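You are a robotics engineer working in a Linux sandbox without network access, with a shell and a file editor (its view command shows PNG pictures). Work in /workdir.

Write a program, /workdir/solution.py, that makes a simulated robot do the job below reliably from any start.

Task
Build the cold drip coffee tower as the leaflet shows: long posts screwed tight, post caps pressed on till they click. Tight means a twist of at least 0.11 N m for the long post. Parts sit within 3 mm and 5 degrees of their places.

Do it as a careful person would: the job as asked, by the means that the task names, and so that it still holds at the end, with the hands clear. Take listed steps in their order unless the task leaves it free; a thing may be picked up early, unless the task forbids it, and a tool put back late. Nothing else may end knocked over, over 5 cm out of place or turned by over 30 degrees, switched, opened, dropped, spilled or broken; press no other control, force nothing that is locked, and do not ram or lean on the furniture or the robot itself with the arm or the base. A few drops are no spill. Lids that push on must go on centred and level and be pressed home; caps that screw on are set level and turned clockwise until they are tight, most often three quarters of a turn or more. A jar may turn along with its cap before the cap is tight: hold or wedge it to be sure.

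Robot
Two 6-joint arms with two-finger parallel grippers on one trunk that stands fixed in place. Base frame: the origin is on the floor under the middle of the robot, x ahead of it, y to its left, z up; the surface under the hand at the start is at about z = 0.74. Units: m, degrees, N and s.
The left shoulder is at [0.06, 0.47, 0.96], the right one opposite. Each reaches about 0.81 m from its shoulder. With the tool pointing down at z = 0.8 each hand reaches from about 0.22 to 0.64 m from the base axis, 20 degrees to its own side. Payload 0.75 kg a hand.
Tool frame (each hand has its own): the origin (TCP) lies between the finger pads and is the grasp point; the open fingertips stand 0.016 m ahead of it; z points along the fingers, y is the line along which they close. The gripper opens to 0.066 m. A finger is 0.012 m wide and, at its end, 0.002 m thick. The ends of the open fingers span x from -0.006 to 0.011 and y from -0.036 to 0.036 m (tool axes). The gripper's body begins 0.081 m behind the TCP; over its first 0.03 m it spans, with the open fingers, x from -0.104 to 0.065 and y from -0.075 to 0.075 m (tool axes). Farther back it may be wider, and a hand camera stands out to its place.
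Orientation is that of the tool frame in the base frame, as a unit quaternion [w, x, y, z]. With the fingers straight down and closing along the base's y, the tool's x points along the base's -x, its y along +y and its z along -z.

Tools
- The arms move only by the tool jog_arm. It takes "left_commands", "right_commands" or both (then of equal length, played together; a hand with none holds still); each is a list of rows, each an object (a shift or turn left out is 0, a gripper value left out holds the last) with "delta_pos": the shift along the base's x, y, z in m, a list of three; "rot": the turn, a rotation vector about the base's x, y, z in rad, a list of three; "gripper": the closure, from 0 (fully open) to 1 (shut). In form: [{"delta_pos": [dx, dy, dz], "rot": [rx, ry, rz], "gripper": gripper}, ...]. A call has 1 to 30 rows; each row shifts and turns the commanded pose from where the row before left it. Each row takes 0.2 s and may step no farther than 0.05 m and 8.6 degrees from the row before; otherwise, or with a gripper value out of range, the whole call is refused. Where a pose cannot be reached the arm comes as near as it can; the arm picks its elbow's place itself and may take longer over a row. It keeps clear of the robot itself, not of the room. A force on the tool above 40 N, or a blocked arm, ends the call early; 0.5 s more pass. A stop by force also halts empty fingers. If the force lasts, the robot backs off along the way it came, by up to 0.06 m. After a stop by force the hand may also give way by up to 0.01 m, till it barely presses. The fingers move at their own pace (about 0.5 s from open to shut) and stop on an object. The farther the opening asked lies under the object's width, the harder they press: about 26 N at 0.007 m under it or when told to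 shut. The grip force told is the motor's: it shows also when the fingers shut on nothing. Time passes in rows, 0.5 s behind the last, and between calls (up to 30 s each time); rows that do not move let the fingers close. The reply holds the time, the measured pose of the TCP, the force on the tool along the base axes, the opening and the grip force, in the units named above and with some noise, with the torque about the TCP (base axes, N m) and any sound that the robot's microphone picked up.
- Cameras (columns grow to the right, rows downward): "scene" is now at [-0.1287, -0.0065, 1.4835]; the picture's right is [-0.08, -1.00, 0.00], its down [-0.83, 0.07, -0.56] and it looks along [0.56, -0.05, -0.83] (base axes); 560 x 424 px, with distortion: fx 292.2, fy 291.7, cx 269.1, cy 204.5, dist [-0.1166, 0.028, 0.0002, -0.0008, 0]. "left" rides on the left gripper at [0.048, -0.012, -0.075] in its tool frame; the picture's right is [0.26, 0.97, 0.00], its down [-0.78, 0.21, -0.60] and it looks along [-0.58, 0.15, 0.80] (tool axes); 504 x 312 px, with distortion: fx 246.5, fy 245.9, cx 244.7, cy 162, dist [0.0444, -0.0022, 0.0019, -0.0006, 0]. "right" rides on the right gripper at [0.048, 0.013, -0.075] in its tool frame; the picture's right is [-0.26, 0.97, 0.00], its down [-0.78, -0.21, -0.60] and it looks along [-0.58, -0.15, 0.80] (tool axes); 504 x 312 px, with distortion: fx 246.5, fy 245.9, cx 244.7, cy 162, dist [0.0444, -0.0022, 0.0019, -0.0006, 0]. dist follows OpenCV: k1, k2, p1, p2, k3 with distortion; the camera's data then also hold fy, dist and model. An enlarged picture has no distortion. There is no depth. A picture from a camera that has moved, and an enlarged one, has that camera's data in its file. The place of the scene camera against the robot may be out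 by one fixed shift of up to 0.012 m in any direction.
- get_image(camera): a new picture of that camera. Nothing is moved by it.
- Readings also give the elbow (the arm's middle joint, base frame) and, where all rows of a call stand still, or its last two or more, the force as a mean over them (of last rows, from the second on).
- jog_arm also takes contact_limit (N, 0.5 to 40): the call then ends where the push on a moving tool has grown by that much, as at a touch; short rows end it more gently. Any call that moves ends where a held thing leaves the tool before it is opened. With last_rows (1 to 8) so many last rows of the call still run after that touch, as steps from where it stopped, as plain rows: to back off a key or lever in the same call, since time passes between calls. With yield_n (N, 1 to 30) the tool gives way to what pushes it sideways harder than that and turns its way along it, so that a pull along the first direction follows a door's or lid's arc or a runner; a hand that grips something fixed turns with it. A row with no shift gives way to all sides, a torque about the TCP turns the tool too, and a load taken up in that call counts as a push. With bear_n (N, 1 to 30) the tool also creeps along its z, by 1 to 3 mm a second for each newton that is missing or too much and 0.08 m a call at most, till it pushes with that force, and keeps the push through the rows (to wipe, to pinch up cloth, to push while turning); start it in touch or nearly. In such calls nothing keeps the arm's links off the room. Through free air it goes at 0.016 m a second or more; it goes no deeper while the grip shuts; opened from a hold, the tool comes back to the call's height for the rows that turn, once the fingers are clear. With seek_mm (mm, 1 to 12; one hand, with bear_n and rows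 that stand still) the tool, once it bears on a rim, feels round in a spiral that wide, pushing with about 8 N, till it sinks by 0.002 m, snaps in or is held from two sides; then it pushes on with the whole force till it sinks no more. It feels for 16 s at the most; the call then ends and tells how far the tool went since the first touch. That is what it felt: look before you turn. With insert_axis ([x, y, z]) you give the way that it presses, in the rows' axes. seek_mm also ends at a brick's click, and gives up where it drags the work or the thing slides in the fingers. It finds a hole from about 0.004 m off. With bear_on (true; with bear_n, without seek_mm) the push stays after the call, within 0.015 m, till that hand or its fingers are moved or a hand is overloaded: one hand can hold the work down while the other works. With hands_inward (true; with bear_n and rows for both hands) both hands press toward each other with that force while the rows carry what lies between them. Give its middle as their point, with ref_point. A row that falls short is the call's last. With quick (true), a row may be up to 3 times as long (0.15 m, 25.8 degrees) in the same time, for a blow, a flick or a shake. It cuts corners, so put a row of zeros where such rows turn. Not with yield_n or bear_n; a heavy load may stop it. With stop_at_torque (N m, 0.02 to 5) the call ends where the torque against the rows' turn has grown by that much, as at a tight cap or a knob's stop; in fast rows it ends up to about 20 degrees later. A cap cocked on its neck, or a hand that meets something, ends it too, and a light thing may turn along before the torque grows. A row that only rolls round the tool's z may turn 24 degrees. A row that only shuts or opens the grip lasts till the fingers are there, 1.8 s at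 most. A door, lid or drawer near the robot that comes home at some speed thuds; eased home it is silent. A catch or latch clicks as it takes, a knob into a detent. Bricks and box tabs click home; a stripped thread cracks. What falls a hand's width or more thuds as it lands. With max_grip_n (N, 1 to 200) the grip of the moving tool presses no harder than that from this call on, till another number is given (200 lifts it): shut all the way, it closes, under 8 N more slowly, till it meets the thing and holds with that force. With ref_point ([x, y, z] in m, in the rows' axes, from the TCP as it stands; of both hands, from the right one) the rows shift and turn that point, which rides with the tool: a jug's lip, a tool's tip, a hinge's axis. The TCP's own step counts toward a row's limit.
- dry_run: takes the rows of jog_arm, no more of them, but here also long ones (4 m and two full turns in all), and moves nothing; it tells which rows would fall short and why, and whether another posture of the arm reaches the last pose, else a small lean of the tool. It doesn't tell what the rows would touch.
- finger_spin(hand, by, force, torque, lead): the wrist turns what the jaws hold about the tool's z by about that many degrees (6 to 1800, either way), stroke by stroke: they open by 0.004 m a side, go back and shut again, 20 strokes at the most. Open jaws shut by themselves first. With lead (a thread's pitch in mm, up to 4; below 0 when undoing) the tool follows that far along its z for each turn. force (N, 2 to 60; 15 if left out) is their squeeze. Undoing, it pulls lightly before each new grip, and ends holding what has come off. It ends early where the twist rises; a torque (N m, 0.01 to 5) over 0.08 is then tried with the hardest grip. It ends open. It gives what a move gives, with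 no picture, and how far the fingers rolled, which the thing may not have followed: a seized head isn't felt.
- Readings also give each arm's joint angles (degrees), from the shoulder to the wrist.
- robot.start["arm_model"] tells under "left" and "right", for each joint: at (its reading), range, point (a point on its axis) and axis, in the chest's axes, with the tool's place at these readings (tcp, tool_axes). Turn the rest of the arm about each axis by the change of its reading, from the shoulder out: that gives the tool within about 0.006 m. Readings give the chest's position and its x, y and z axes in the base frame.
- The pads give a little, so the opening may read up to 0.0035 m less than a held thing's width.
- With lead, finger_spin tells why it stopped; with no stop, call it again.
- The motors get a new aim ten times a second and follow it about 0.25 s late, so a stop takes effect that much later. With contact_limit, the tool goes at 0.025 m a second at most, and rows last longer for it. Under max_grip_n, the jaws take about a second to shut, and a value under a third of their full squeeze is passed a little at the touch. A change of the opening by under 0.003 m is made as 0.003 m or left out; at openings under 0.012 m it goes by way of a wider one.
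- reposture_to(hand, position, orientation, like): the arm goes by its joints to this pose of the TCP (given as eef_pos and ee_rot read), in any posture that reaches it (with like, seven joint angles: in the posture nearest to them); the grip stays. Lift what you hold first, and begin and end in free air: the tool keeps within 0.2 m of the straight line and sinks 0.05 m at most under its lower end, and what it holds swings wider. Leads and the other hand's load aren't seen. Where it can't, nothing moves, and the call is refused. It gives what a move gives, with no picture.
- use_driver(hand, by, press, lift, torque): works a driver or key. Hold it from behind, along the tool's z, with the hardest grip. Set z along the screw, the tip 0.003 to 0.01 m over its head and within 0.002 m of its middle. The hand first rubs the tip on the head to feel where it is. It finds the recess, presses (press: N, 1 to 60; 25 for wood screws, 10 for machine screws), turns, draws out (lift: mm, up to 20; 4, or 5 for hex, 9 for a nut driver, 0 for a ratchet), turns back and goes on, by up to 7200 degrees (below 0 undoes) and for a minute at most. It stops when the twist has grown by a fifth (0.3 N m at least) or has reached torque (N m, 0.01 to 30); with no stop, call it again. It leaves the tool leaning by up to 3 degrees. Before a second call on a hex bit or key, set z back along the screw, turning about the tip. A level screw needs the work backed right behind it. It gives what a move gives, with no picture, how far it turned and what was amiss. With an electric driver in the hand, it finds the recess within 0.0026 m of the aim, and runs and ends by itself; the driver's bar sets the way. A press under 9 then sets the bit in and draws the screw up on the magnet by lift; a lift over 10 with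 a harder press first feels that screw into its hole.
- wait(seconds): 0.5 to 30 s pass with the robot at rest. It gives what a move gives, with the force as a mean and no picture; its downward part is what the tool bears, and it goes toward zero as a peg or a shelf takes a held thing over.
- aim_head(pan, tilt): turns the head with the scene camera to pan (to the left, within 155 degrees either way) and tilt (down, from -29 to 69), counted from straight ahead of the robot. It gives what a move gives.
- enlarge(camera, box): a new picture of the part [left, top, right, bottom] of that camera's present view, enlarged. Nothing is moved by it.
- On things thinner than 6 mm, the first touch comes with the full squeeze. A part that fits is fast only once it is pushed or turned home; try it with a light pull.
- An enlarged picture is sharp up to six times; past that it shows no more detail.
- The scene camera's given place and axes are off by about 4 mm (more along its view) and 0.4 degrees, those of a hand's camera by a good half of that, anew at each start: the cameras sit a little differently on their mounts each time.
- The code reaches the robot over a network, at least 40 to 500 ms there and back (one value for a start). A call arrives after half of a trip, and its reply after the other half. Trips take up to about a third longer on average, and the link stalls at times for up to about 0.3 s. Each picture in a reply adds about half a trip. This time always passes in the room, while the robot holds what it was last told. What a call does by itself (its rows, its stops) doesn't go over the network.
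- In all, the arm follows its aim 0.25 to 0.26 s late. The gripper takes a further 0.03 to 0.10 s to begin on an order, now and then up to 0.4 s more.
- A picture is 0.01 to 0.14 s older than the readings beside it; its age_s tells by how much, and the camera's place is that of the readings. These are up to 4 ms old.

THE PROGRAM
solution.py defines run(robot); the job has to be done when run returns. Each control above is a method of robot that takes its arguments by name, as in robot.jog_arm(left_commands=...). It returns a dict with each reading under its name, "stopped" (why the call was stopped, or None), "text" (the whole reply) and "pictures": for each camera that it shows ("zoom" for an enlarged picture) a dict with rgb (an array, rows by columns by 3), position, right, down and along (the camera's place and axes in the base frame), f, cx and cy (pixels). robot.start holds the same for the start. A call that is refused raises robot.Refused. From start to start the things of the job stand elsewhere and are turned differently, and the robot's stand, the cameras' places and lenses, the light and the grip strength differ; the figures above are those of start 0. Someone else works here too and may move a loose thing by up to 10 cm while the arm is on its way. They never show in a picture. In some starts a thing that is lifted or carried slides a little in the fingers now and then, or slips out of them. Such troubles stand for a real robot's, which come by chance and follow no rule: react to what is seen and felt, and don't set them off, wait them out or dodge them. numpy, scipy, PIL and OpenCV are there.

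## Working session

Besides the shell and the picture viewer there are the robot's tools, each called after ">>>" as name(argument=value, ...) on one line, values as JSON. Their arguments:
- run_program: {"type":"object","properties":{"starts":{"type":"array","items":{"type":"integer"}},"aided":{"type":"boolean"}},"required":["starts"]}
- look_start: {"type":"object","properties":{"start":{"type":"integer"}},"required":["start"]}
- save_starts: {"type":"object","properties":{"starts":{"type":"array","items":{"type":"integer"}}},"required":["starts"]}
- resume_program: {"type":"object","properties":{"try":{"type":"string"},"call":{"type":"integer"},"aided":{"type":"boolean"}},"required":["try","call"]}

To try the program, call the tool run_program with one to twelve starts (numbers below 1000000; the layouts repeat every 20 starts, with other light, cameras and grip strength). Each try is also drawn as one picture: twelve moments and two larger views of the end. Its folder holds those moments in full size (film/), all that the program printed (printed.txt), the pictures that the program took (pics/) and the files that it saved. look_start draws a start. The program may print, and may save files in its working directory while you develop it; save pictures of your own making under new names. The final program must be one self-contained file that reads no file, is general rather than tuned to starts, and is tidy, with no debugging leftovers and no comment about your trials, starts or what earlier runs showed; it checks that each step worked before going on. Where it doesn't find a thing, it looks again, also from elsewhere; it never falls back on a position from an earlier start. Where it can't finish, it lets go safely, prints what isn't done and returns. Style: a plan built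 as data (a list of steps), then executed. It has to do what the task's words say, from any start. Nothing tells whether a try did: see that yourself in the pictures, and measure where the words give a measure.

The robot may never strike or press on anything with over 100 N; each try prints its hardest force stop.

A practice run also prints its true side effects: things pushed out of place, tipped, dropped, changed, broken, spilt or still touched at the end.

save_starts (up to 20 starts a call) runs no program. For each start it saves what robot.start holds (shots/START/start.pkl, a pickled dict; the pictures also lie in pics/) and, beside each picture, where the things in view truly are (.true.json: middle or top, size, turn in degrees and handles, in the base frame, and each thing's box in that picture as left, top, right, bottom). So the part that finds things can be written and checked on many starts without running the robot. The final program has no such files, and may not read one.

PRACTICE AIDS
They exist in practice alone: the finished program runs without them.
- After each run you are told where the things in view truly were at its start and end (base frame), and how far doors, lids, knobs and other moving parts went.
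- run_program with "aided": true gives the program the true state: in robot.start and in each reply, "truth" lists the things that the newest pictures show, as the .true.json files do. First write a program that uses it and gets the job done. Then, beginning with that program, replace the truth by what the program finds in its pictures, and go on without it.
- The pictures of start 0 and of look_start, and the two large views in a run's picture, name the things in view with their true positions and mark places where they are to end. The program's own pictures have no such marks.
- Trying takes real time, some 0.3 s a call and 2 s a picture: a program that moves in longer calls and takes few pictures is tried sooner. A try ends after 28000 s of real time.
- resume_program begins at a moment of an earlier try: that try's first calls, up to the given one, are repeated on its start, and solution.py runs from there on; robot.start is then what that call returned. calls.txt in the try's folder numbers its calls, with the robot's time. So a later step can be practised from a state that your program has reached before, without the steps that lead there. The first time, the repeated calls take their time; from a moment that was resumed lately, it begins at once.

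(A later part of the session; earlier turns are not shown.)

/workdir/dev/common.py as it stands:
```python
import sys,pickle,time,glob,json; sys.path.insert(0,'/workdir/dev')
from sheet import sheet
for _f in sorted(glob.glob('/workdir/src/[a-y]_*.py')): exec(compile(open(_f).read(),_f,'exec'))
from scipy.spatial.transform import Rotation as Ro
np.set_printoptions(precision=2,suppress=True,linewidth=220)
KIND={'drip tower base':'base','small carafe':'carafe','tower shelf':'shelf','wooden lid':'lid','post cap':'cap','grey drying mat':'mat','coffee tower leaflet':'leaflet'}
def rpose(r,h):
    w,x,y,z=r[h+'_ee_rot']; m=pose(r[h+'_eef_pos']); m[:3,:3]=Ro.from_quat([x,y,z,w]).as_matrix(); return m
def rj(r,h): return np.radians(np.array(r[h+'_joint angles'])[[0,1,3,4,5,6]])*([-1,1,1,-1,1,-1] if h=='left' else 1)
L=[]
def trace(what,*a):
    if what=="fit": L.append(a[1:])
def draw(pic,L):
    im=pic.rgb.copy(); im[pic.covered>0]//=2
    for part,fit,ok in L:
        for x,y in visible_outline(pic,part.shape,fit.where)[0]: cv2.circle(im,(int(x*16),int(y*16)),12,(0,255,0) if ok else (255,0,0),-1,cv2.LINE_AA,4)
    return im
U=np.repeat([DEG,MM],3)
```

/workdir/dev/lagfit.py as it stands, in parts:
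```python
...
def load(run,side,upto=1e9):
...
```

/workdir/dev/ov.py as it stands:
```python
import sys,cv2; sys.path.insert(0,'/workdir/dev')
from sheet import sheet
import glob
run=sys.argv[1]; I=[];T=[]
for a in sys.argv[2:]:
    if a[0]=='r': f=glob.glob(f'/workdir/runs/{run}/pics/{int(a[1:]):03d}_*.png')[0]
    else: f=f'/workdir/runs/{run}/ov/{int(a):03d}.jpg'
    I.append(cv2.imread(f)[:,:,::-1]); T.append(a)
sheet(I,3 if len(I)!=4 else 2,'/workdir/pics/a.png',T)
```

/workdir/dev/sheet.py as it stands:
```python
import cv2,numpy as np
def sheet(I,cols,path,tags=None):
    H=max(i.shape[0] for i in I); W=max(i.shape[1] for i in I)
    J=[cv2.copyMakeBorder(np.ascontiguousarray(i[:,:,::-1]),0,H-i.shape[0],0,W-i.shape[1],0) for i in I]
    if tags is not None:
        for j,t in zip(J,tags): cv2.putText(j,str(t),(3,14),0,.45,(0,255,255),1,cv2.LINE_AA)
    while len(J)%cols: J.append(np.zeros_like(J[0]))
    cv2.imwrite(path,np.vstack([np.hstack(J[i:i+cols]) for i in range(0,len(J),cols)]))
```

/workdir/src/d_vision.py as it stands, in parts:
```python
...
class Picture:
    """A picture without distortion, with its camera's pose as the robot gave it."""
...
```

>>> run_program(starts=[0,1,3,4,5,7], aided=true)

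```text
start 0: the program ran to its end; ended at 113 s after 57 calls; force stops 0; side effects: tower long0 is still touched; picture: runs/011_start0/film.png
truly, at the start (base frame, m): drip tower base middle [0.418, -0.008, 0.765], turned -91.0 degrees; small carafe middle [0.274, 0.172, 0.781], turned -13.0 degrees; short post middle [0.465, -0.179, 0.794], turned -91.0 degrees; tower shelf middle [0.406, 0.37, 0.753], turned 125.0 degrees; short post middle [0.464, -0.239, 0.794], turned -91.0 degrees; tower shelf middle [0.332, -0.369, 0.754], turned -39.0 degrees; filter cup middle [0.372, 0.233, 0.776], turned -91.0 degrees; stem filter middle [0.255, 0.281, 0.779], turned 75.0 degrees; water cup middle [0.39, -0.161, 0.784], turned -20.0 degrees; wooden lid middle [0.329, -0.251, 0.762], turned -91.0 degrees; long post middle [0.471, 0.161, 0.806], turned -91.0 degrees; post cap middle [0.506, -0.016, 0.757], turned 38.0 degrees; long post middle [0.472, 0.221, 0.806], turned -91.0 degrees; post cap middle [0.289, 0.1, 0.757], turned -165.0 degrees; grey drying mat middle [0.373, -0.007, 0.749], turned -91.0 degrees; coffee tower leaflet middle [0.634, 0.022, 0.873], turned -90.0 degrees
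truly, at the end (base frame, m): drip tower base middle [0.418, -0.008, 0.765], turned -91.0 degrees; small carafe middle [0.274, 0.172, 0.781], turned -13.0 degrees; short post middle [0.465, -0.179, 0.794], turned -91.0 degrees; tower shelf middle [0.406, 0.37, 0.753], turned 125.0 degrees; short post middle [0.464, -0.239, 0.794], turned -91.0 degrees; tower shelf middle [0.332, -0.369, 0.754], turned -39.0 degrees; filter cup middle [0.372, 0.233, 0.776], turned -91.0 degrees; stem filter middle [0.255, 0.281, 0.779], turned 75.0 degrees; water cup middle [0.39, -0.161, 0.784], turned -20.0 degrees; wooden lid middle [0.329, -0.251, 0.762], turned -91.0 degrees; long post middle [0.471, 0.162, 0.842], turned -91.0 degrees; post cap middle [0.506, -0.016, 0.757], turned 38.0 degrees; long post middle [0.472, 0.221, 0.806], turned -91.0 degrees; post cap middle [0.289, 0.1, 0.757], turned -165.0 degrees; coffee tower leaflet middle [0.634, 0.022, 0.873], turned -90.0 degrees; grey drying mat middle [0.373, -0.007, 0.749], turned -91.0 degrees
^^^^^^^^^^^^^^^^^^^^^^^^^^^^^^^^^^^^^^^^^^^^^^^^^^^^^^^^^^^^^^^^^^^^^^^^^^^
  File "solution.py", line 1283, in lower_into
    rig.travel(side, tool(depth + 20 * MM))
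    ~~~~~~~~~~^^^^^^^^^^^^^^^^^^^^^^^^^^^^^
  File "solution.py", line 1060, in travel
    path = interpolate(side, plan_path(self.world, side, self.angles(side, tool)), 0.04, 7.5 * DEG)
                                                         ~~~~~~~~~~~^^^^^^^^^^^^
  File "solution.py", line 1055, in angles
    raise Setback(f"a pose is out of reach of the {side} arm")
<run_path>.Setback: a pose is out of reach of the left arm

start 1: the program ran to its end; ended at 552 s after 331 calls; force stops 0; side effects: none; picture: runs/011_start1/film.png
truly, at the start (base frame, m): drip tower base middle [0.456, -0.021, 0.765], turned -92.0 degrees; small carafe middle [0.412, 0.141, 0.781], turned -25.0 degrees; short post middle [0.499, -0.193, 0.794], turned -92.0 degrees; tower shelf middle [0.371, 0.318, 0.754], turned 165.0 degrees; short post middle [0.497, -0.253, 0.794], turned -92.0 degrees; tower shelf middle [0.399, -0.348, 0.754], turned -2.0 degrees; filter cup middle [0.514, 0.327, 0.776], turned -34.0 degrees; stem filter middle [0.33, 0.09, 0.779], turned 6.0 degrees; water cup middle [0.302, -0.158, 0.784], turned -38.0 degrees; wooden lid middle [0.362, -0.263, 0.762], turned -92.0 degrees; long post middle [0.511, 0.147, 0.806], turned -92.0 degrees; post cap middle [0.278, -0.089, 0.757], turned 44.0 degrees; long post middle [0.514, 0.207, 0.806], turned -92.0 degrees; post cap middle [0.443, -0.192, 0.757], turned -156.0 degrees; grey drying mat middle [0.411, -0.02, 0.749], turned -92.0 degrees; coffee tower leaflet middle [0.675, -0.137, 0.873], turned -91.0 degrees
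truly, at the end (base frame, m): drip tower base middle [0.45, -0.016, 0.765], turned -90.0 degrees; small carafe middle [0.45, -0.016, 0.798], turned -45.0 degrees; short post middle [0.499, -0.193, 0.794], turned -92.0 degrees; tower shelf middle [0.371, 0.318, 0.754], turned 165.0 degrees; short post middle [0.497, -0.253, 0.794], turned -92.0 degrees; tower shelf middle [0.449, -0.016, 0.866], turned -90.0 degrees; filter cup middle [0.449, -0.017, 0.88], turned -75.0 degrees; stem filter middle [0.33, 0.09, 0.779], turned 6.0 degrees; water cup middle [0.302, -0.158, 0.784], turned -38.0 degrees; wooden lid middle [0.362, -0.263, 0.762], turned -92.0 degrees; long post middle [0.45, 0.054, 0.829], turned -59.0 degrees; post cap middle [0.278, -0.089, 0.757], turned 44.0 degrees; long post middle [0.449, -0.086, 0.829], turned -76.0 degrees; post cap middle [0.443, -0.192, 0.757], turned -156.0 degrees; grey drying mat middle [0.41, -0.02, 0.749], turned -92.0 degrees; coffee tower leaflet middle [0.675, -0.137, 0.873], turned -91.0 degrees
 recent call last):
  File "solution.py", line 1588, in run
    try: _run(Spy(robot))
         ~~~~^^^^^^^^^^^^
  File "solution.py", line 1518, in run
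    for step in PLAN: carry_out(rig,tower,step)
                      ~~~~~~~~~^^^^^^^^^^^^^^^^
  File "solution.py", line 1483, in carry_out
    legs = [(plan_leg(world, part, goal, depth + 20 * MM, LEANS), part) for part in loose]
             ~~~~~~~~^^^^^^^^^^^^^^^^^^^^^^^^^^^^^^^^^^^^^^^^^^^
  File "solution.py", line 957, in plan_leg
    raise Setback(f"no way to carry the {part.kind}")
<run_path>.Setback: no way to carry the stem filter

start 3: the program ran to its end; ended at 114 s after 57 calls; force stops 0; side effects: tower long0 is still touched; picture: runs/011_start3/film.png
truly, at the start (base frame, m): drip tower base middle [0.477, -0.146, 0.765], turned 89.0 degrees; small carafe middle [0.322, -0.022, 0.781], turned 34.0 degrees; short post middle [0.52, -0.31, 0.794], turned -90.0 degrees; tower shelf middle [0.423, 0.236, 0.753], turned -166.0 degrees; short post middle [0.52, -0.37, 0.794], turned -90.0 degrees; tower shelf middle [0.475, -0.519, 0.753], turned 144.0 degrees; filter cup middle [0.463, 0.071, 0.776], turned -109.0 degrees; stem filter middle [0.291, 0.047, 0.779], turned 90.0 degrees; water cup middle [0.366, -0.137, 0.784], turned 44.0 degrees; wooden lid middle [0.457, -0.383, 0.762], turned -164.0 degrees; long post middle [0.52, 0.03, 0.806], turned -90.0 degrees; post cap middle [0.364, 0.06, 0.757], turned -137.0 degrees; long post middle [0.52, 0.09, 0.806], turned -90.0 degrees; post cap middle [0.308, -0.447, 0.757], turned -37.0 degrees; grey drying mat middle [0.425, -0.14, 0.749], turned -90.0 degrees; coffee tower leaflet middle [0.69, -0.129, 0.873], turned -89.0 degrees
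truly, at the end (base frame, m): drip tower base middle [0.477, -0.146, 0.765], turned 89.0 degrees; small carafe middle [0.322, -0.022, 0.781], turned 34.0 degrees; short post middle [0.52, -0.31, 0.794], turned -90.0 degrees; tower shelf middle [0.423, 0.236, 0.753], turned -166.0 degrees; tower shelf middle [0.475, -0.519, 0.753], turned 144.0 degrees; filter cup middle [0.463, 0.071, 0.776], turned -109.0 degrees; stem filter middle [0.291, 0.047, 0.779], turned 90.0 degrees; water cup middle [0.366, -0.137, 0.784], turned 44.0 degrees; wooden lid middle [0.457, -0.383, 0.762], turned -164.0 degrees; long post middle [0.517, 0.031, 0.846], turned -90.0 degrees; post cap middle [0.364, 0.06, 0.757], turned -137.0 degrees; long post middle [0.52, 0.09, 0.806], turned -90.0 degrees; post cap middle [0.308, -0.447, 0.757], turned -37.0 degrees; grey drying mat middle [0.425, -0.14, 0.749], turned -90.0 degrees; coffee tower leaflet middle [0.69, -0.129, 0.873], turned -89.0 degrees
^^^^^^^^^^^^^^^^^^^^^^^^^^^^^^^^^^^^^^^^^^^^^^^^^^^^^^^^^^^^^^^^^^^^^^^^^^
  File "solution.py", line 1283, in lower_into
    rig.travel(side, tool(depth + 20 * MM))
    ~~~~~~~~~~^^^^^^^^^^^^^^^^^^^^^^^^^^^^^
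  File "solution.py", line 1060, in travel
    path = interpolate(side, plan_path(self.world, side, self.angles(side, tool)), 0.04, 7.5 * DEG)
                                                         ~~~~~~~~~~~^^^^^^^^^^^^
  File "solution.py", line 1055, in angles
    raise Setback(f"a pose is out of reach of the {side} arm")
<run_path>.Setback: a pose is out of reach of the right arm

start 4: the program ran to its end; ended at 86 s after 57 calls; force stops 0; side effects: tower long0 is still touched; picture: runs/011_start4/film.png
truly, at the start (base frame, m): drip tower base middle [0.459, -0.039, 0.765], turned -89.0 degrees; small carafe middle [0.306, 0.076, 0.781], turned -73.0 degrees; short post middle [0.513, -0.207, 0.794], turned -89.0 degrees; tower shelf middle [0.389, 0.252, 0.754], turned -84.0 degrees; short post middle [0.515, -0.267, 0.794], turned -89.0 degrees; tower shelf middle [0.392, -0.422, 0.753], turned 45.0 degrees; filter cup middle [0.418, 0.119, 0.776], turned -99.0 degrees; stem filter middle [0.343, -0.094, 0.779], turned -36.0 degrees; water cup middle [0.351, -0.167, 0.784], turned -22.0 degrees; wooden lid middle [0.38, -0.286, 0.762], turned -89.0 degrees; long post middle [0.505, 0.133, 0.806], turned -89.0 degrees; post cap middle [0.284, 0.283, 0.757], turned 53.0 degrees; long post middle [0.503, 0.193, 0.806], turned -89.0 degrees; post cap middle [0.472, -0.297, 0.757], turned 7.0 degrees; grey drying mat middle [0.414, -0.04, 0.749], turned -89.0 degrees; coffee tower leaflet middle [0.699, -0.033, 0.873], turned -86.0 degrees
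truly, at the end (base frame, m): drip tower base middle [0.459, -0.039, 0.765], turned -89.0 degrees; small carafe middle [0.306, 0.076, 0.781], turned -73.0 degrees; short post middle [0.513, -0.207, 0.794], turned -89.0 degrees; tower shelf middle [0.389, 0.252, 0.754], turned -84.0 degrees; short post middle [0.515, -0.267, 0.794], turned -89.0 degrees; tower shelf middle [0.392, -0.422, 0.753], turned 45.0 degrees; filter cup middle [0.418, 0.119, 0.776], turned -99.0 degrees; stem filter middle [0.343, -0.094, 0.779], turned -36.0 degrees; water cup middle [0.351, -0.167, 0.784], turned -22.0 degrees; wooden lid middle [0.38, -0.286, 0.762], turned -89.0 degrees; long post middle [0.503, 0.134, 0.841], turned -89.0 degrees; post cap middle [0.284, 0.283, 0.757], turned 53.0 degrees; long post middle [0.503, 0.193, 0.806], turned -89.0 degrees; post cap middle [0.472, -0.297, 0.757], turned 7.0 degrees; grey drying mat middle [0.414, -0.04, 0.749], turned -89.0 degrees; coffee tower leaflet middle [0.699, -0.033, 0.873], turned -86.0 degrees
^^^^^^^^^^^^^^^^^^^^^^^^^^^^^^^^^^^^^^^^^^^^^^^^^^^^^^^^^^^^^^^^^^^^^^^^^^^
  File "solution.py", line 1283, in lower_into
    rig.travel(side, tool(depth + 20 * MM))
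    ~~~~~~~~~~^^^^^^^^^^^^^^^^^^^^^^^^^^^^^
  File "solution.py", line 1060, in travel
    path = interpolate(side, plan_path(self.world, side, self.angles(side, tool)), 0.04, 7.5 * DEG)
                                                         ~~~~~~~~~~~^^^^^^^^^^^^
  File "solution.py", line 1055, in angles
    raise Setback(f"a pose is out of reach of the {side} arm")
<run_path>.Setback: a pose is out of reach of the left arm

start 5: the program ran to its end; ended at 213 s after 139 calls; force stops 0; side effects: none; picture: runs/011_start5/film.png
truly, at the start (base frame, m): drip tower base middle [0.469, -0.046, 0.765], turned 108.0 degrees; small carafe middle [0.378, 0.134, 0.781], turned -173.0 degrees; short post middle [0.507, -0.198, 0.794], turned -91.0 degrees; tower shelf middle [0.508, 0.324, 0.754], turned 98.0 degrees; short post middle [0.506, -0.258, 0.794], turned -91.0 degrees; tower shelf middle [0.375, -0.383, 0.754], turned -2.0 degrees; filter cup middle [0.349, 0.245, 0.776], turned -105.0 degrees; stem filter middle [0.297, 0.078, 0.779], turned 158.0 degrees; water cup middle [0.297, -0.164, 0.784], turned 105.0 degrees; wooden lid middle [0.347, -0.278, 0.762], turned -39.0 degrees; long post middle [0.514, 0.142, 0.806], turned -91.0 degrees; post cap middle [0.281, -0.084, 0.757], turned -31.0 degrees; long post middle [0.515, 0.202, 0.806], turned -91.0 degrees; post cap middle [0.451, -0.225, 0.757], turned 111.0 degrees; grey drying mat middle [0.416, -0.026, 0.749], turned -91.0 degrees; coffee tower leaflet middle [0.685, -0.044, 0.873], turned -92.0 degrees
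truly, at the end (base frame, m): drip tower base middle [0.463, -0.033, 0.765], turned 112.0 degrees; small carafe middle [0.378, 0.134, 0.781], turned -173.0 degrees; short post middle [0.507, -0.198, 0.794], turned -91.0 degrees; tower shelf middle [0.508, 0.324, 0.754], turned 98.0 degrees; short post middle [0.506, -0.258, 0.794], turned -91.0 degrees; tower shelf middle [0.375, -0.383, 0.754], turned -2.0 degrees; filter cup middle [0.349, 0.245, 0.776], turned -105.0 degrees; stem filter middle [0.297, 0.078, 0.779], turned 158.0 degrees; water cup middle [0.297, -0.164, 0.784], turned 105.0 degrees; wooden lid middle [0.347, -0.278, 0.762], turned -39.0 degrees; long post middle [0.514, 0.142, 0.806], turned -91.0 degrees; post cap middle [0.281, -0.084, 0.757], turned -31.0 degrees; long post middle [0.437, 0.032, 0.829], turned -40.0 degrees; post cap middle [0.451, -0.225, 0.757], turned 111.0 degrees; grey drying mat middle [0.416, -0.026, 0.749], turned -91.0 degrees; coffee tower leaflet middle [0.685, -0.044, 0.873], turned -92.0 degrees
  File "solution.py", line 1322, in back_off
    rig.slide(side, rig.world.where(side) @ pose(-UP * stand_off(part.shape)))
    ~~~~~~~~~^^^^^^^^^^^^^^^^^^^^^^^^^^^^^^^^^^^^^^^^^^^^^^^^^^^^^^^^^^^^^^^^^
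  File "solution.py", line 1069, in slide
    self.follow(side, [self.angles(side, between(start, tool, (k + 1) / count)) for k in range(count)], free)
                       ~~~~~~~~~~~^^^^^^^^^^^^^^^^^^^^^^^^^^^^^^^^^^^^^^^^^^^^^
  File "solution.py", line 1055, in angles
    raise Setback(f"a pose is out of reach of the {side} arm")
<run_path>.Setback: a pose is out of reach of the left arm

start 7: the program ran to its end; ended at 83 s after 55 calls; force stops 0; side effects: tower long1 is still touched; picture: runs/011_start7/film.png
truly, at the start (base frame, m): drip tower base middle [0.504, -0.121, 0.765], turned 87.0 degrees; small carafe middle [0.374, -0.133, 0.781], turned -3.0 degrees; short post middle [0.571, -0.267, 0.794], turned -91.0 degrees; tower shelf middle [0.572, 0.284, 0.752], turned -178.0 degrees; short post middle [0.57, -0.327, 0.794], turned -91.0 degrees; tower shelf middle [0.539, -0.469, 0.754], turned 21.0 degrees; filter cup middle [0.514, 0.144, 0.776], turned 115.0 degrees; stem filter middle [0.422, 0.138, 0.779], turned 94.0 degrees; water cup middle [0.353, -0.408, 0.784], turned 92.0 degrees; wooden lid middle [0.462, -0.353, 0.762], turned -3.0 degrees; long post middle [0.578, 0.072, 0.806], turned -91.0 degrees; post cap middle [0.406, 0.057, 0.757], turned 103.0 degrees; long post middle [0.58, 0.132, 0.806], turned -91.0 degrees; post cap middle [0.344, -0.05, 0.757], turned 60.0 degrees; grey drying mat middle [0.48, -0.095, 0.749], turned -91.0 degrees
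truly, at the end (base frame, m): drip tower base middle [0.504, -0.121, 0.765], turned 87.0 degrees; small carafe middle [0.374, -0.133, 0.781], turned -3.0 degrees; short post middle [0.571, -0.267, 0.794], turned -91.0 degrees; tower shelf middle [0.572, 0.284, 0.752], turned -178.0 degrees; short post middle [0.57, -0.327, 0.794], turned -91.0 degrees; tower shelf middle [0.539, -0.469, 0.754], turned 21.0 degrees; filter cup middle [0.514, 0.144, 0.776], turned 115.0 degrees; stem filter middle [0.422, 0.138, 0.779], turned 94.0 degrees; water cup middle [0.353, -0.408, 0.784], turned 92.0 degrees; wooden lid middle [0.462, -0.353, 0.762], turned -3.0 degrees; long post middle [0.578, 0.072, 0.806], turned -91.0 degrees; post cap middle [0.406, 0.057, 0.757], turned 103.0 degrees; long post middle [0.582, 0.133, 0.843], turned -91.0 degrees; post cap middle [0.344, -0.05, 0.757], turned 60.0 degrees; grey drying mat middle [0.48, -0.095, 0.749], turned -91.0 degrees; coffee tower leaflet middle [0.745, -0.135, 0.873], turned -88.0 degrees
^^^^^^^^^^^^^^^^^^^^^^^^^^^^^^^^^^^^^^^^^^^^^^^^^^^^^^^^^^^^^^^^^^^^^^^^^^^
  File "solution.py", line 1283, in lower_into
    rig.travel(side, tool(depth + 20 * MM))
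    ~~~~~~~~~~^^^^^^^^^^^^^^^^^^^^^^^^^^^^^
  File "solution.py", line 1060, in travel
    path = interpolate(side, plan_path(self.world, side, self.angles(side, tool)), 0.04, 7.5 * DEG)
                                                         ~~~~~~~~~~~^^^^^^^^^^^^
  File "solution.py", line 1055, in angles
    raise Setback(f"a pose is out of reach of the {side} arm")
<run_path>.Setback: a pose is out of reach of the left arm
```

```bash
cd /workdir; grep -vE "  move|\] look" runs/011_start1/log.txt | cut -c1-260 | head -120; for s in 0 3 4 7; do grep -E "LEG|picked" runs/011_start$s/log.txt | cut -c1-200; done
```

```text
[1 1] CALL aim_head {'pan': 0, 'tilt': 54} 
[5 9] seeded 18
[42 79] left [ 0.16 -0.89  0.6  -1.36 -0.61  3.44 -0.25 -0.63 -0.09  0.6 ] cam [ 0.05  0.02  0.13 -2.11 -0.34 -0.75] +- [0.09 0.18 0.24 0.39 0.65 0.97]
[42 79] right [ 0.26 -0.14 -0.    0.05 -0.31 -1.06 -0.3   0.    0.03  1.14] cam [-0.1   0.18  0.09  1.   -0.42  1.56] +- [0.09 0.18 0.24 0.38 0.64 0.93]
[42 79] scene [-0.08 -0.3   0.03 -1.53 -1.05  7.11] table [ 0.02  0.01  0.    0.   -0.    0.45]
[42 79] LEG first long post left cost 1.8  lean 30
[55 96] picked [ 0.65  0.19 -0.14  1.21 -0.04 -0.52] 0.0187 long post true [0.516, 0.205, 0.844] tilt 1 yaw -92.0 est-true [ 0.8 -0.2 -0.9] tilt 0.9
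[66 112] aligned [ 0.14 -0.25  0.19  1.09  0.14 10.93]
[67 114] stage 2 [ 0.15 -0.23  0.11 -0.11 -0.    6.73]
[68 120] wiggled [-0.17 -0.04 -0.   -0.06 -1.35  0.73]
[69 122] stage -5 [ 0.21 -0.36 -0.12  0.89 -0.84  0.61]
[74 127] PLACED first long post [-0.74  0.58 -0.2  -0.14 -0.5  -0.88] long post true [0.451, -0.091, 0.832] tilt 0 yaw -64.0 est-true [ 4.1 -1.8 -1.4] tilt 0.9
[88 154] felt [0.02 0.02 0.02 0.05]
[89 154] stroke [ 0.18 -1.41  0.01 -1.36 -0.71  2.9 ] [70.07 -0.6  24.48] long post true [0.451, -0.091, 0.832] tilt 0 yaw -64.0 est-true [ 3.2 -1.3  0.2] tilt 0.3 base true [0.454, -0.021, 0.765] tilt 0 yaw -93.0 est-true [ 3.2 -1.5  1.2] tilt 0.1
[95 170] CALL jog_arm {'stop_at_torque': 0.1} right joints allow a turn about the tool's z of: [30.0, -310.0]
[95 170] rolled 138.6 0.04728025425441857 [13.3, 12.1, 7.5]
[100 178] stroke [ 1.   -1.04  0.01 -0.29 -0.83  4.55] [70.03 -0.37 23.52] long post true [0.45, -0.091, 0.831] tilt 0 yaw -4.0 est-true [ 2.  -0.8  0.1] tilt 0.4 base true [0.454, -0.021, 0.765] tilt 0 yaw -93.0 est-true [ 1.7 -1.1  1.2] tilt 0.0
[106 191] CALL jog_arm {'stop_at_torque': 0.1} right joints allow a turn about the tool's z of: [30.0, -310.0]
[106 191] rolled 139.6 0.07731965910328313 [9.4, 7.9, 10.7]
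[111 198] stroke [ 0.57 -0.69  0.    2.1  -2.73 -1.4 ] [69.98 -0.28 22.51] long post true [0.449, -0.091, 0.83] tilt 0 yaw 51.0 est-true [ 2.4 -0.6  0.2] tilt 0.3 base true [0.453, -0.021, 0.765] tilt 0 yaw -93.0 est-true [ 2.4 -1.   1.2] tilt 0.0
[117 214] CALL jog_arm {'stop_at_torque': 0.1} right joints allow a turn about the tool's z of: [30.0, -310.0]
[117 214] rolled 138.6 -0.00028591506916957147 [0.6, -0.1, 8.7]
[122 222] stroke [ 0.56 -0.64  0.    0.58 -1.94  4.23] [69.93 -0.29 21.37] long post true [0.449, -0.09, 0.829] tilt 0 yaw 106.0 est-true [ 2.1 -1.5  0.1] tilt 0.3 base true [0.453, -0.021, 0.765] tilt 0 yaw -93.0 est-true [ 2.3 -0.9  1.2] tilt 0.0
[127 233] CALL jog_arm {'stop_at_torque': 0.1} right joints allow a turn about the tool's z of: [160.0, -180.0] | stopped in row 17 (right hand): the torque grew by the amount asked; the commanded pose is now the measured one
[127 233] rolled 7.499999999999999 -0.168465100291572 [1.5, 1.9, 0.3]
[132 238] felt [0.12 0.26 0.23 0.23]
[135 240] tight [69.96 -0.21 21.41] long post true [0.449, -0.09, 0.829] tilt 0 yaw -79.0 est-true [ 2.  -1.5  0.1] tilt 0.2 base true [0.453, -0.02, 0.765] tilt 0 yaw -94.0 est-true [ 2.2 -1.8  1.2] tilt 0.0
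[137 245] LEG second long post left cost 0.1  lean 10
[151 266] picked [ 0.26  0.88 -0.27  0.33 -0.79 -0.47] 0.0187 long post true [0.513, 0.147, 0.842] tilt 1 yaw -92.0 est-true [ 2.1 -0.6  0. ] tilt 1.3
[162 282] aligned [ 0.09  0.04 -0.15 -0.31 -0.31 11.78]
[163 284] stage 2 [-0.17 -0.59 -0.3   1.73 -1.84  8.03]
[164 290] wiggled [-0.06 -0.42 -0.04  2.09  1.07  4.53]
[165 292] stage -5 [ 0.   -0.33  0.1   0.53  1.38  0.02]
[170 297] PLACED second long post [-0.66  0.42  0.16 -0.37  0.28 -0.45] long post true [0.458, 0.05, 0.832] tilt 0 yaw -47.0 est-true [ 1.8 -0.8  0.1] tilt 0.8
[182 317] felt [0.05 0.01 0.03 0.02]
[183 317] stroke [ 0.16 -0.99 -0.   -0.55 -1.65  4.77] [-70.34   0.22  24.21] long post true [0.458, 0.05, 0.832] tilt 0 yaw -47.0 est-true [ 1.3 -0.7  0.4] tilt 0.2 base true [0.453, -0.02, 0.765] tilt 0 yaw -94.0 est-true [ 1.6 -1.   1.7] tilt 0.1
[189 330] CALL jog_arm {'stop_at_torque': 0.1} left joints allow a turn about the tool's z of: [30.0, -310.0]
[189 330] rolled 139.2 0.06697130188939754 [13.5, -14.2, 10.2]
[194 336] stroke [ 0.3  -0.42 -0.   -0.25 -1.    5.2 ] [-70.48   0.1   23.45] long post true [0.457, 0.05, 0.831] tilt 0 yaw 13.0 est-true [ 1.6 -0.5  0.7] tilt 0.3 base true [0.453, -0.02, 0.765] tilt 0 yaw -93.0 est-true [ 1.4 -0.9  1.7] tilt 0.1
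[199 349] CALL jog_arm {'stop_at_torque': 0.1} left joints allow a turn about the tool's z of: [30.0, -310.0]
[199 349] rolled 139.4 0.0462134050616457 [12.5, -14.8, 9.3]
[204 355] stroke [ 0.05 -1.51 -0.01  0.55 -0.19  7.1 ] [-70.4    0.08  21.92] long post true [0.456, 0.051, 0.83] tilt 0 yaw 68.0 est-true [ 0.6 -0.6  0.1] tilt 0.2 base true [0.452, -0.019, 0.765] tilt 0 yaw -93.0 est-true [ 1.4 -0.8  1.7] tilt 0.0
[208 366] CALL jog_arm {'stop_at_torque': 0.1} left joints allow a turn about the tool's z of: [30.0, -310.0]
[208 366] rolled 139.3 0.012526579036872544 [-0.8, 0.5, 6.4]
[213 373] stroke [ 0.13 -0.98 -0.    1.17 -1.13  6.33] [-70.63  -0.31  20.97] long post true [0.454, 0.052, 0.829] tilt 0 yaw 124.0 est-true [ 1.5 -1.   0.1] tilt 0.3 base true [0.451, -0.018, 0.765] tilt 0 yaw -92.0 est-true [ 2.  -1.5  1.6] tilt 0.0
[219 386] CALL jog_arm {'stop_at_torque': 0.1} left joints allow a turn about the tool's z of: [160.0, -180.0] | stopped in row 17 (left hand): the torque grew by the amount asked; the commanded pose is now the measured one
[219 386] rolled 12.8 -0.18748545233997574 [-1.2, 1.3, -0.9]
[224 391] felt [0.21 0.25 0.29 0.2 ]
[227 393] tight [-70.63  -0.31  20.97] long post true [0.45, 0.054, 0.829] tilt 0 yaw -59.0 est-true [1.  0.3 0.1] tilt 0.3 base true [0.45, -0.016, 0.765] tilt 0 yaw -90.0 est-true [ 1.2 -0.2  1.6] tilt 0.0
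[229 398] LEG carafe left cost 2.1  lean 10
[244 416] picked [ 0.41  0.26 -0.37 -1.04 -1.19 -0.75] 0.0551 carafe true [0.415, 0.142, 0.815] tilt 0 yaw -25.0 est-true [1.8 0.1 0.7] tilt 0.4
[253 430] aligned [ 0.06  0.05 -0.16  0.43 -0.13  6.4 ]
[254 432] stage -5 [ 0.06 -0.69 -0.25  1.1  -0.    1.04]
[259 436] PLACED carafe [-0.06 -0.15 -0.15  0.61 -0.01  0.24] carafe true [0.45, -0.016, 0.798] tilt 0 yaw -45.0 est-true [ 1.6 -0.7 -0.4] tilt 0.2
[259 436] LEG lower shelf right cost 1.6  lean 20
[273 459] picked [ 0.17  0.18  0.17 -0.31  0.33 -0.15] 0.0551 shelf true [0.401, -0.349, 0.79] tilt 1 yaw -2.0 est-true [ 2.3 -1.8 -0.9] tilt 0.8
[282 473] aligned [ 0.06  0.27  0.25  0.07  0.17 29.56]
[283 475] stage 20 [ 0.65  0.1  -0.09  1.03  1.04 22.49]
[284 478] stage 7 [ 0.82  0.1  -0.1   1.06  1.29 13.1 ]
[285 484] wiggled [ 0.48  0.59 -0.12 -0.28  1.14 11.68]
[290 491] aligned [ 0.12  0.34 -0.07 -0.18  0.19 29.97]
[291 493] stage 20 [-0.49  0.08 -0.2   0.93  0.95 19.2 ]
[292 495] stage 7 [ 0.08 -0.   -0.28  0.88  1.23  8.42]
[293 498] stage -5 [ 0.16  0.08 -0.27  0.75  1.19 -0.97]
[298 502] PLACED lower shelf [-0.22 -0.12 -0.28  0.62  0.13 -0.59] shelf true [0.45, -0.016, 0.866] tilt 0 yaw -90.0 est-true [ 2.2 -0.5 -0.5] tilt 0.3
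[298 502] LEG filter cup left cost 1.8  lean 20
[313 526] picked [ 0.84 -0.47 -0.29  0.35 -0.89 -0.2 ] 0.0493 filter cup true [0.517, 0.329, 0.812] tilt 1 yaw -34.0 est-true [1.7 0.7 0.4] tilt 0.5
[324 542] aligned [ 0.11  0.01  0.18 -0.46  1.54 23.06]
[325 544] stage 13 [-0.57  0.17  0.44 -0.97 -0.81  9.96]
[326 546] stage -5 [-0.14 -0.28  0.45  0.58  0.2   0.18]
[331 551] PLACED filter cup [-0.24  0.07  0.47  0.56 -0.19  0.08] filter cup true [0.449, -0.017, 0.88] tilt 0 yaw -75.0 est-true [3.1 0.1 0.2] tilt 0.3
Traceback (most recent call last):
  File "solution.py", line 1588, in run
    try: _run(Spy(robot))
         ~~~~^^^^^^^^^^^^
  File "solution.py", line 1518, in run
    for step in PLAN: carry_out(rig,tower,step)
                      ~~~~~~~~~^^^^^^^^^^^^^^^^
  File "solution.py", line 1483, in carry_out
    legs = [(plan_leg(world, part, goal, depth + 20 * MM, LEANS), part) for part in loose]
             ~~~~~~~~^^^^^^^^^^^^^^^^^^^^^^^^^^^^^^^^^^^^^^^^^^^
  File "solution.py", line 957, in plan_leg
    raise Setback(f"no way to carry the {part.kind}")
<run_path>.Setback: no way to carry the stem filter
[331 551] end real 944 cpu 18
[42 89] LEG first long post left cost 1.0  lean 30
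[57 112] picked [-0.75  1.11 -0.26 -0.38 -0.42 -0.15] 0.0187 long post true [0.471, 0.162, 0.842] tilt 1 yaw -91.0 est-true [ 2.4 -1.1 -1. ] tilt 1.1
[42 89] LEG first long post right cost 1.1  lean 30
[57 112] picked [-1.01  0.54 -0.16 -0.1  -0.82 -3.23] 0.0185 long post true [0.517, 0.031, 0.845] tilt 1 yaw -90.0 est-true [ 4.4  1.  -1.2] tilt 0.8
[42 69] LEG first long post left cost 1.9  lean 40
[57 86] picked [-1.06  1.08 -0.23 -0.79  0.84  0.07] 0.0187 long post true [0.503, 0.134, 0.841] tilt 1 yaw -89.0 est-true [-2.   6.3 -1.4] tilt 1.0
[40 66] LEG first long post left cost 1.4  lean 30
[55 83] picked [-0.58  1.34 -0.63 -1.07 -2.29 -0.29] 0.0186 long post true [0.582, 0.133, 0.843] tilt 1 yaw -91.0 est-true [ 0.3  2.  -2.1] tilt 1.3
```

View /workdir/runs/011_start7/overview.png

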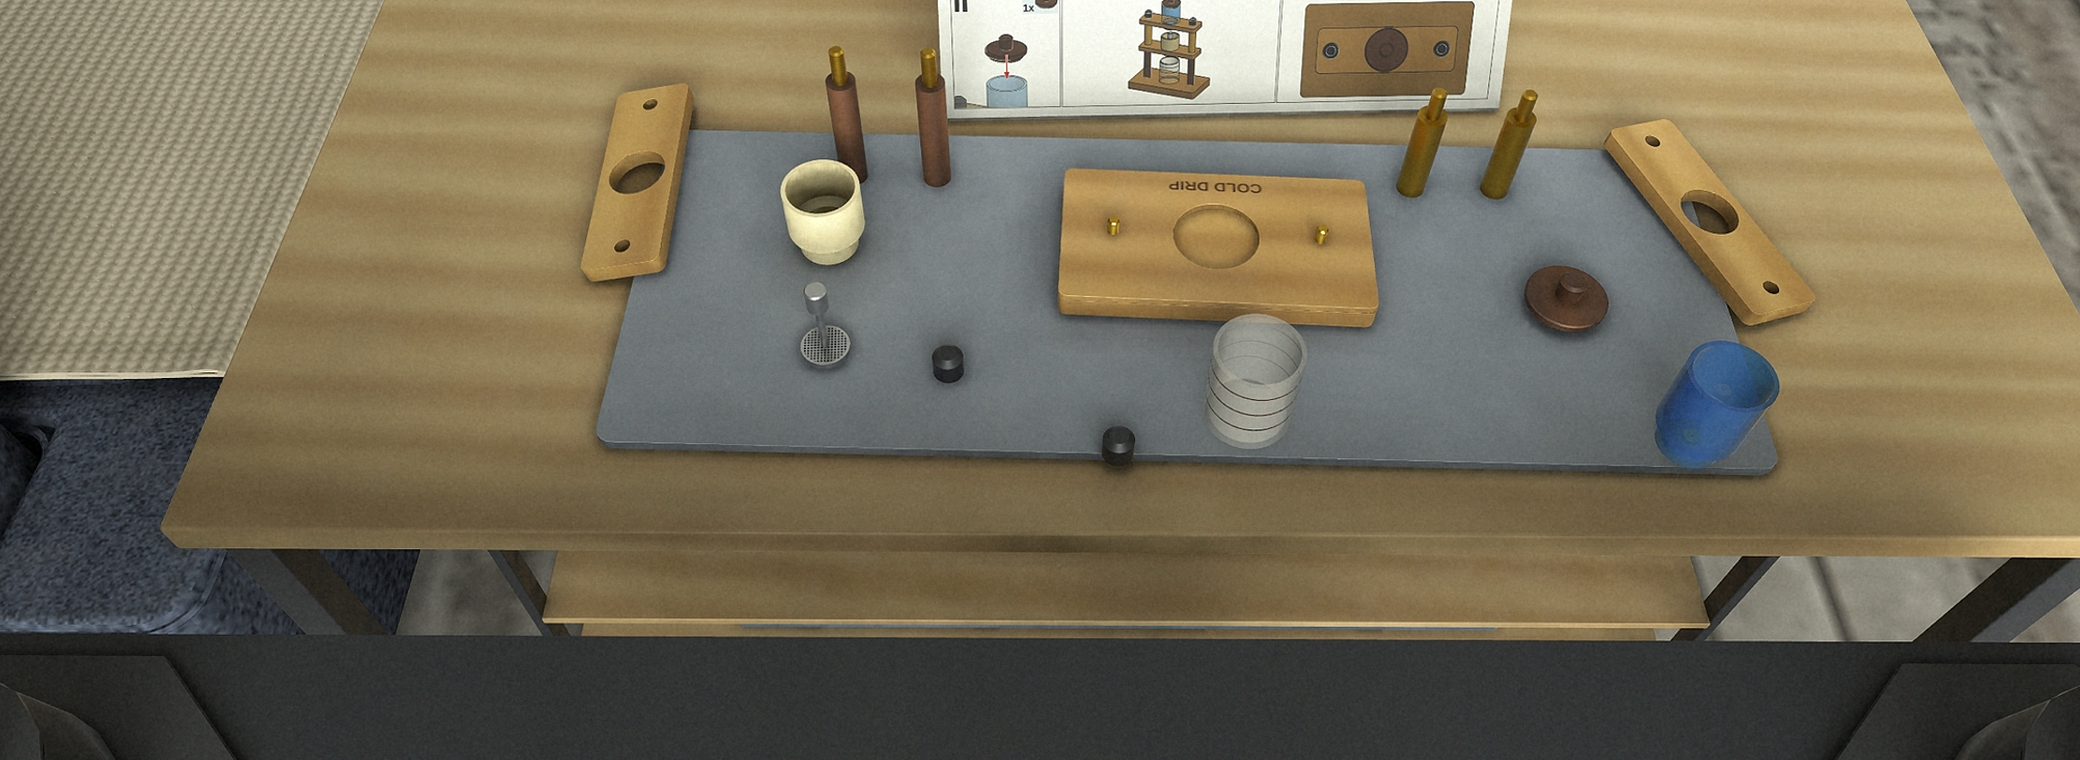

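```bash
cd /workdir; grep -nE "\] look" runs/011_start1/log.txt | tail -11 | cut -c1-200; python3 dev/ov.py 011_start1 r302 r305 r310 r315 r329 r330 2>&1 | tail -1; ls runs/011_start1/pics | tail -24 | grep png
```

```text
270:[301 512] look left 376 shelf:1.00/19/0.5 *filter:0.91/173/0.2
273:[304 516] look left 310 *filter:0.90/165/0.1
277:[309 522] look left 301 *filter:0.90/144/3.7
280:[312 526] look left 358 *filter:0.91/144/0.3
281:[313 526] look scene 1454 shelf:1.00/63/0.3 *filter:0.96/92/1.6
284:[315 532] look left 322 *shelf:0.91/45/2.3 waterc:0.83/30/2.4 *filter:0.90/144/1.0
285:[316 532] look scene 1486 base:1.00/52/2.8 *shelf:0.98/175/3.0 longpo:0.99/47/1.2 longpo:0.93/46/1.2 shortp:1.00/24/1.5 carafe:0.85/78/0.6 cap:0.95/29/1.0 *filter:0.93/100/0.7
287:[318 534] look left 322 base:1.00/15/1.2 *shelf:0.94/32/1.9 waterc:0.81/29/1.4 *filter:0.91/144/1.3
288:[319 534] look scene 1467 base:1.00/54/2.7 *shelf:0.96/162/1.9 longpo:0.97/60/0.7 longpo:0.93/46/1.5 shortp:1.00/28/1.3 carafe:0.85/63/0.5 cap:0.88/36/1.2 *filter:0.94/99/0.9
300:[330 551] look left 400 base:1.00/17/0.1 *shelf:0.97/39/2.6 longpo:0.84/31/1.7 shortp:0.80/69/0.5 *filter:0.89/135/0.3
301:[331 551] look scene 1467 base:1.00/94/1.9 *shelf:0.93/136/1.8 longpo:0.96/46/1.1 longpo:0.89/46/1.2 shortp:0.96/28/1.3 carafe:0.82/63/0.7 *filter:0.95/112/0.5 cap:0.89/36/0.9
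IndexError: list index out of range
337_zoom.png
341_zoom.png
344_zoom.png
349_zoom.png
352_zoom.png
353_zoom.png
355_zoom.png
356_zoom.png
358_zoom.png
359_zoom.png
371_zoom.png
372_zoom.png
```

```bash
cd /workdir; tail -5 runs/011_start1/calls.txt | cut -c1-150; ls runs/011_start1/pics/*.png | wc -l; python3 - <<'E'
import pickle
d=pickle.load(open('/workdir/runs/011_start1/rec.pkl','rb'))
print(len(d['calls']),sum(c[0]=='enlarge' for c in d['calls']))
E
ls runs/011_start1/pics/*.png | head -20 | xargs -n1 basename | tr '\n' ' '; head -20 runs/011_start1/calls.txt | cut -c1-100
```

```text
327 547.4 s jog_arm
328 548.8 s jog_arm
329 551.0 s jog_arm
330 551.5 s enlarge
331 552.0 s enlarge
103
331 100
000_left.png 000_right.png 000_scene.png 002_zoom.png 006_zoom.png 007_zoom.png 008_zoom.png 009_zoom.png 010_zoom.png 011_zoom.png 012_zoom.png 013_zoom.png 014_zoom.png 015_zoom.png 018_zoom.png 020_zoom.png 023_zoom.png 025_zoom.png 029_zoom.png 032_zoom.png 1 1.2 s aim_head
2 1.5 s enlarge
3 4.8 s jog_arm
4 9.0 s jog_arm
5 9.3 s enlarge
6 9.7 s enlarge
7 10.1 s enlarge
8 10.6 s enlarge
9 11.0 s enlarge
10 11.4 s enlarge
11 11.8 s enlarge
12 12.2 s enlarge
13 12.6 s enlarge
14 13.1 s enlarge
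15 18.7 s jog_arm
16 19.0 s enlarge
17 21.2 s jog_arm
18 21.5 s enlarge
19 25.1 s jog_arm
20 25.4 s enlarge
```

```bash
cd /workdir; cat > dev/ov.py <<'E'
import sys,cv2,pickle; sys.path.insert(0,'/workdir/dev')
from sheet import sheet
import glob
run=sys.argv[1]; I=[];T=[]
calls=pickle.load(open(f'/workdir/runs/{run}/rec.pkl','rb'))['calls']
files=sorted(glob.glob(f'/workdir/runs/{run}/pics/*_zoom.png'),key=lambda f:int(f.split('/')[-1].split('_')[0]))
raw=dict(zip([k+1 for k,c in enumerate(calls) if c[0]=='enlarge'],files))
for a in sys.argv[2:]:
    f=raw[int(a[1:])] if a[0]=='r' else f'/workdir/runs/{run}/ov/{int(a):03d}.jpg'
    I.append(cv2.imread(f)[:,:,::-1]); T.append(a)
sheet(I,3 if len(I)!=4 else 2,'/workdir/pics/a.png',T)
E
cat >> dev/common.py <<'E'
def load(run):
    d=pickle.load(open(f'/workdir/runs/{run}/rec.pkl','rb'))
    files=sorted(glob.glob(f'/workdir/runs/{run}/pics/*_zoom.png'),key=lambda f:int(f.split('/')[-1].split('_')[0]))
    d['raw']=dict(zip([k+1 for k,c in enumerate(d['calls']) if c[0]=='enlarge'],files))
    return d
def picture_of(d,r): return Picture(r['camera'],cv2.imread(d['raw'][r['call']])[:,:,::-1].copy(),r['given'],r['focal'],r['centre'])
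E
python3 dev/ov.py 011_start1 r301 304 r309 r318 r330 331
```

```text
(no output)
```

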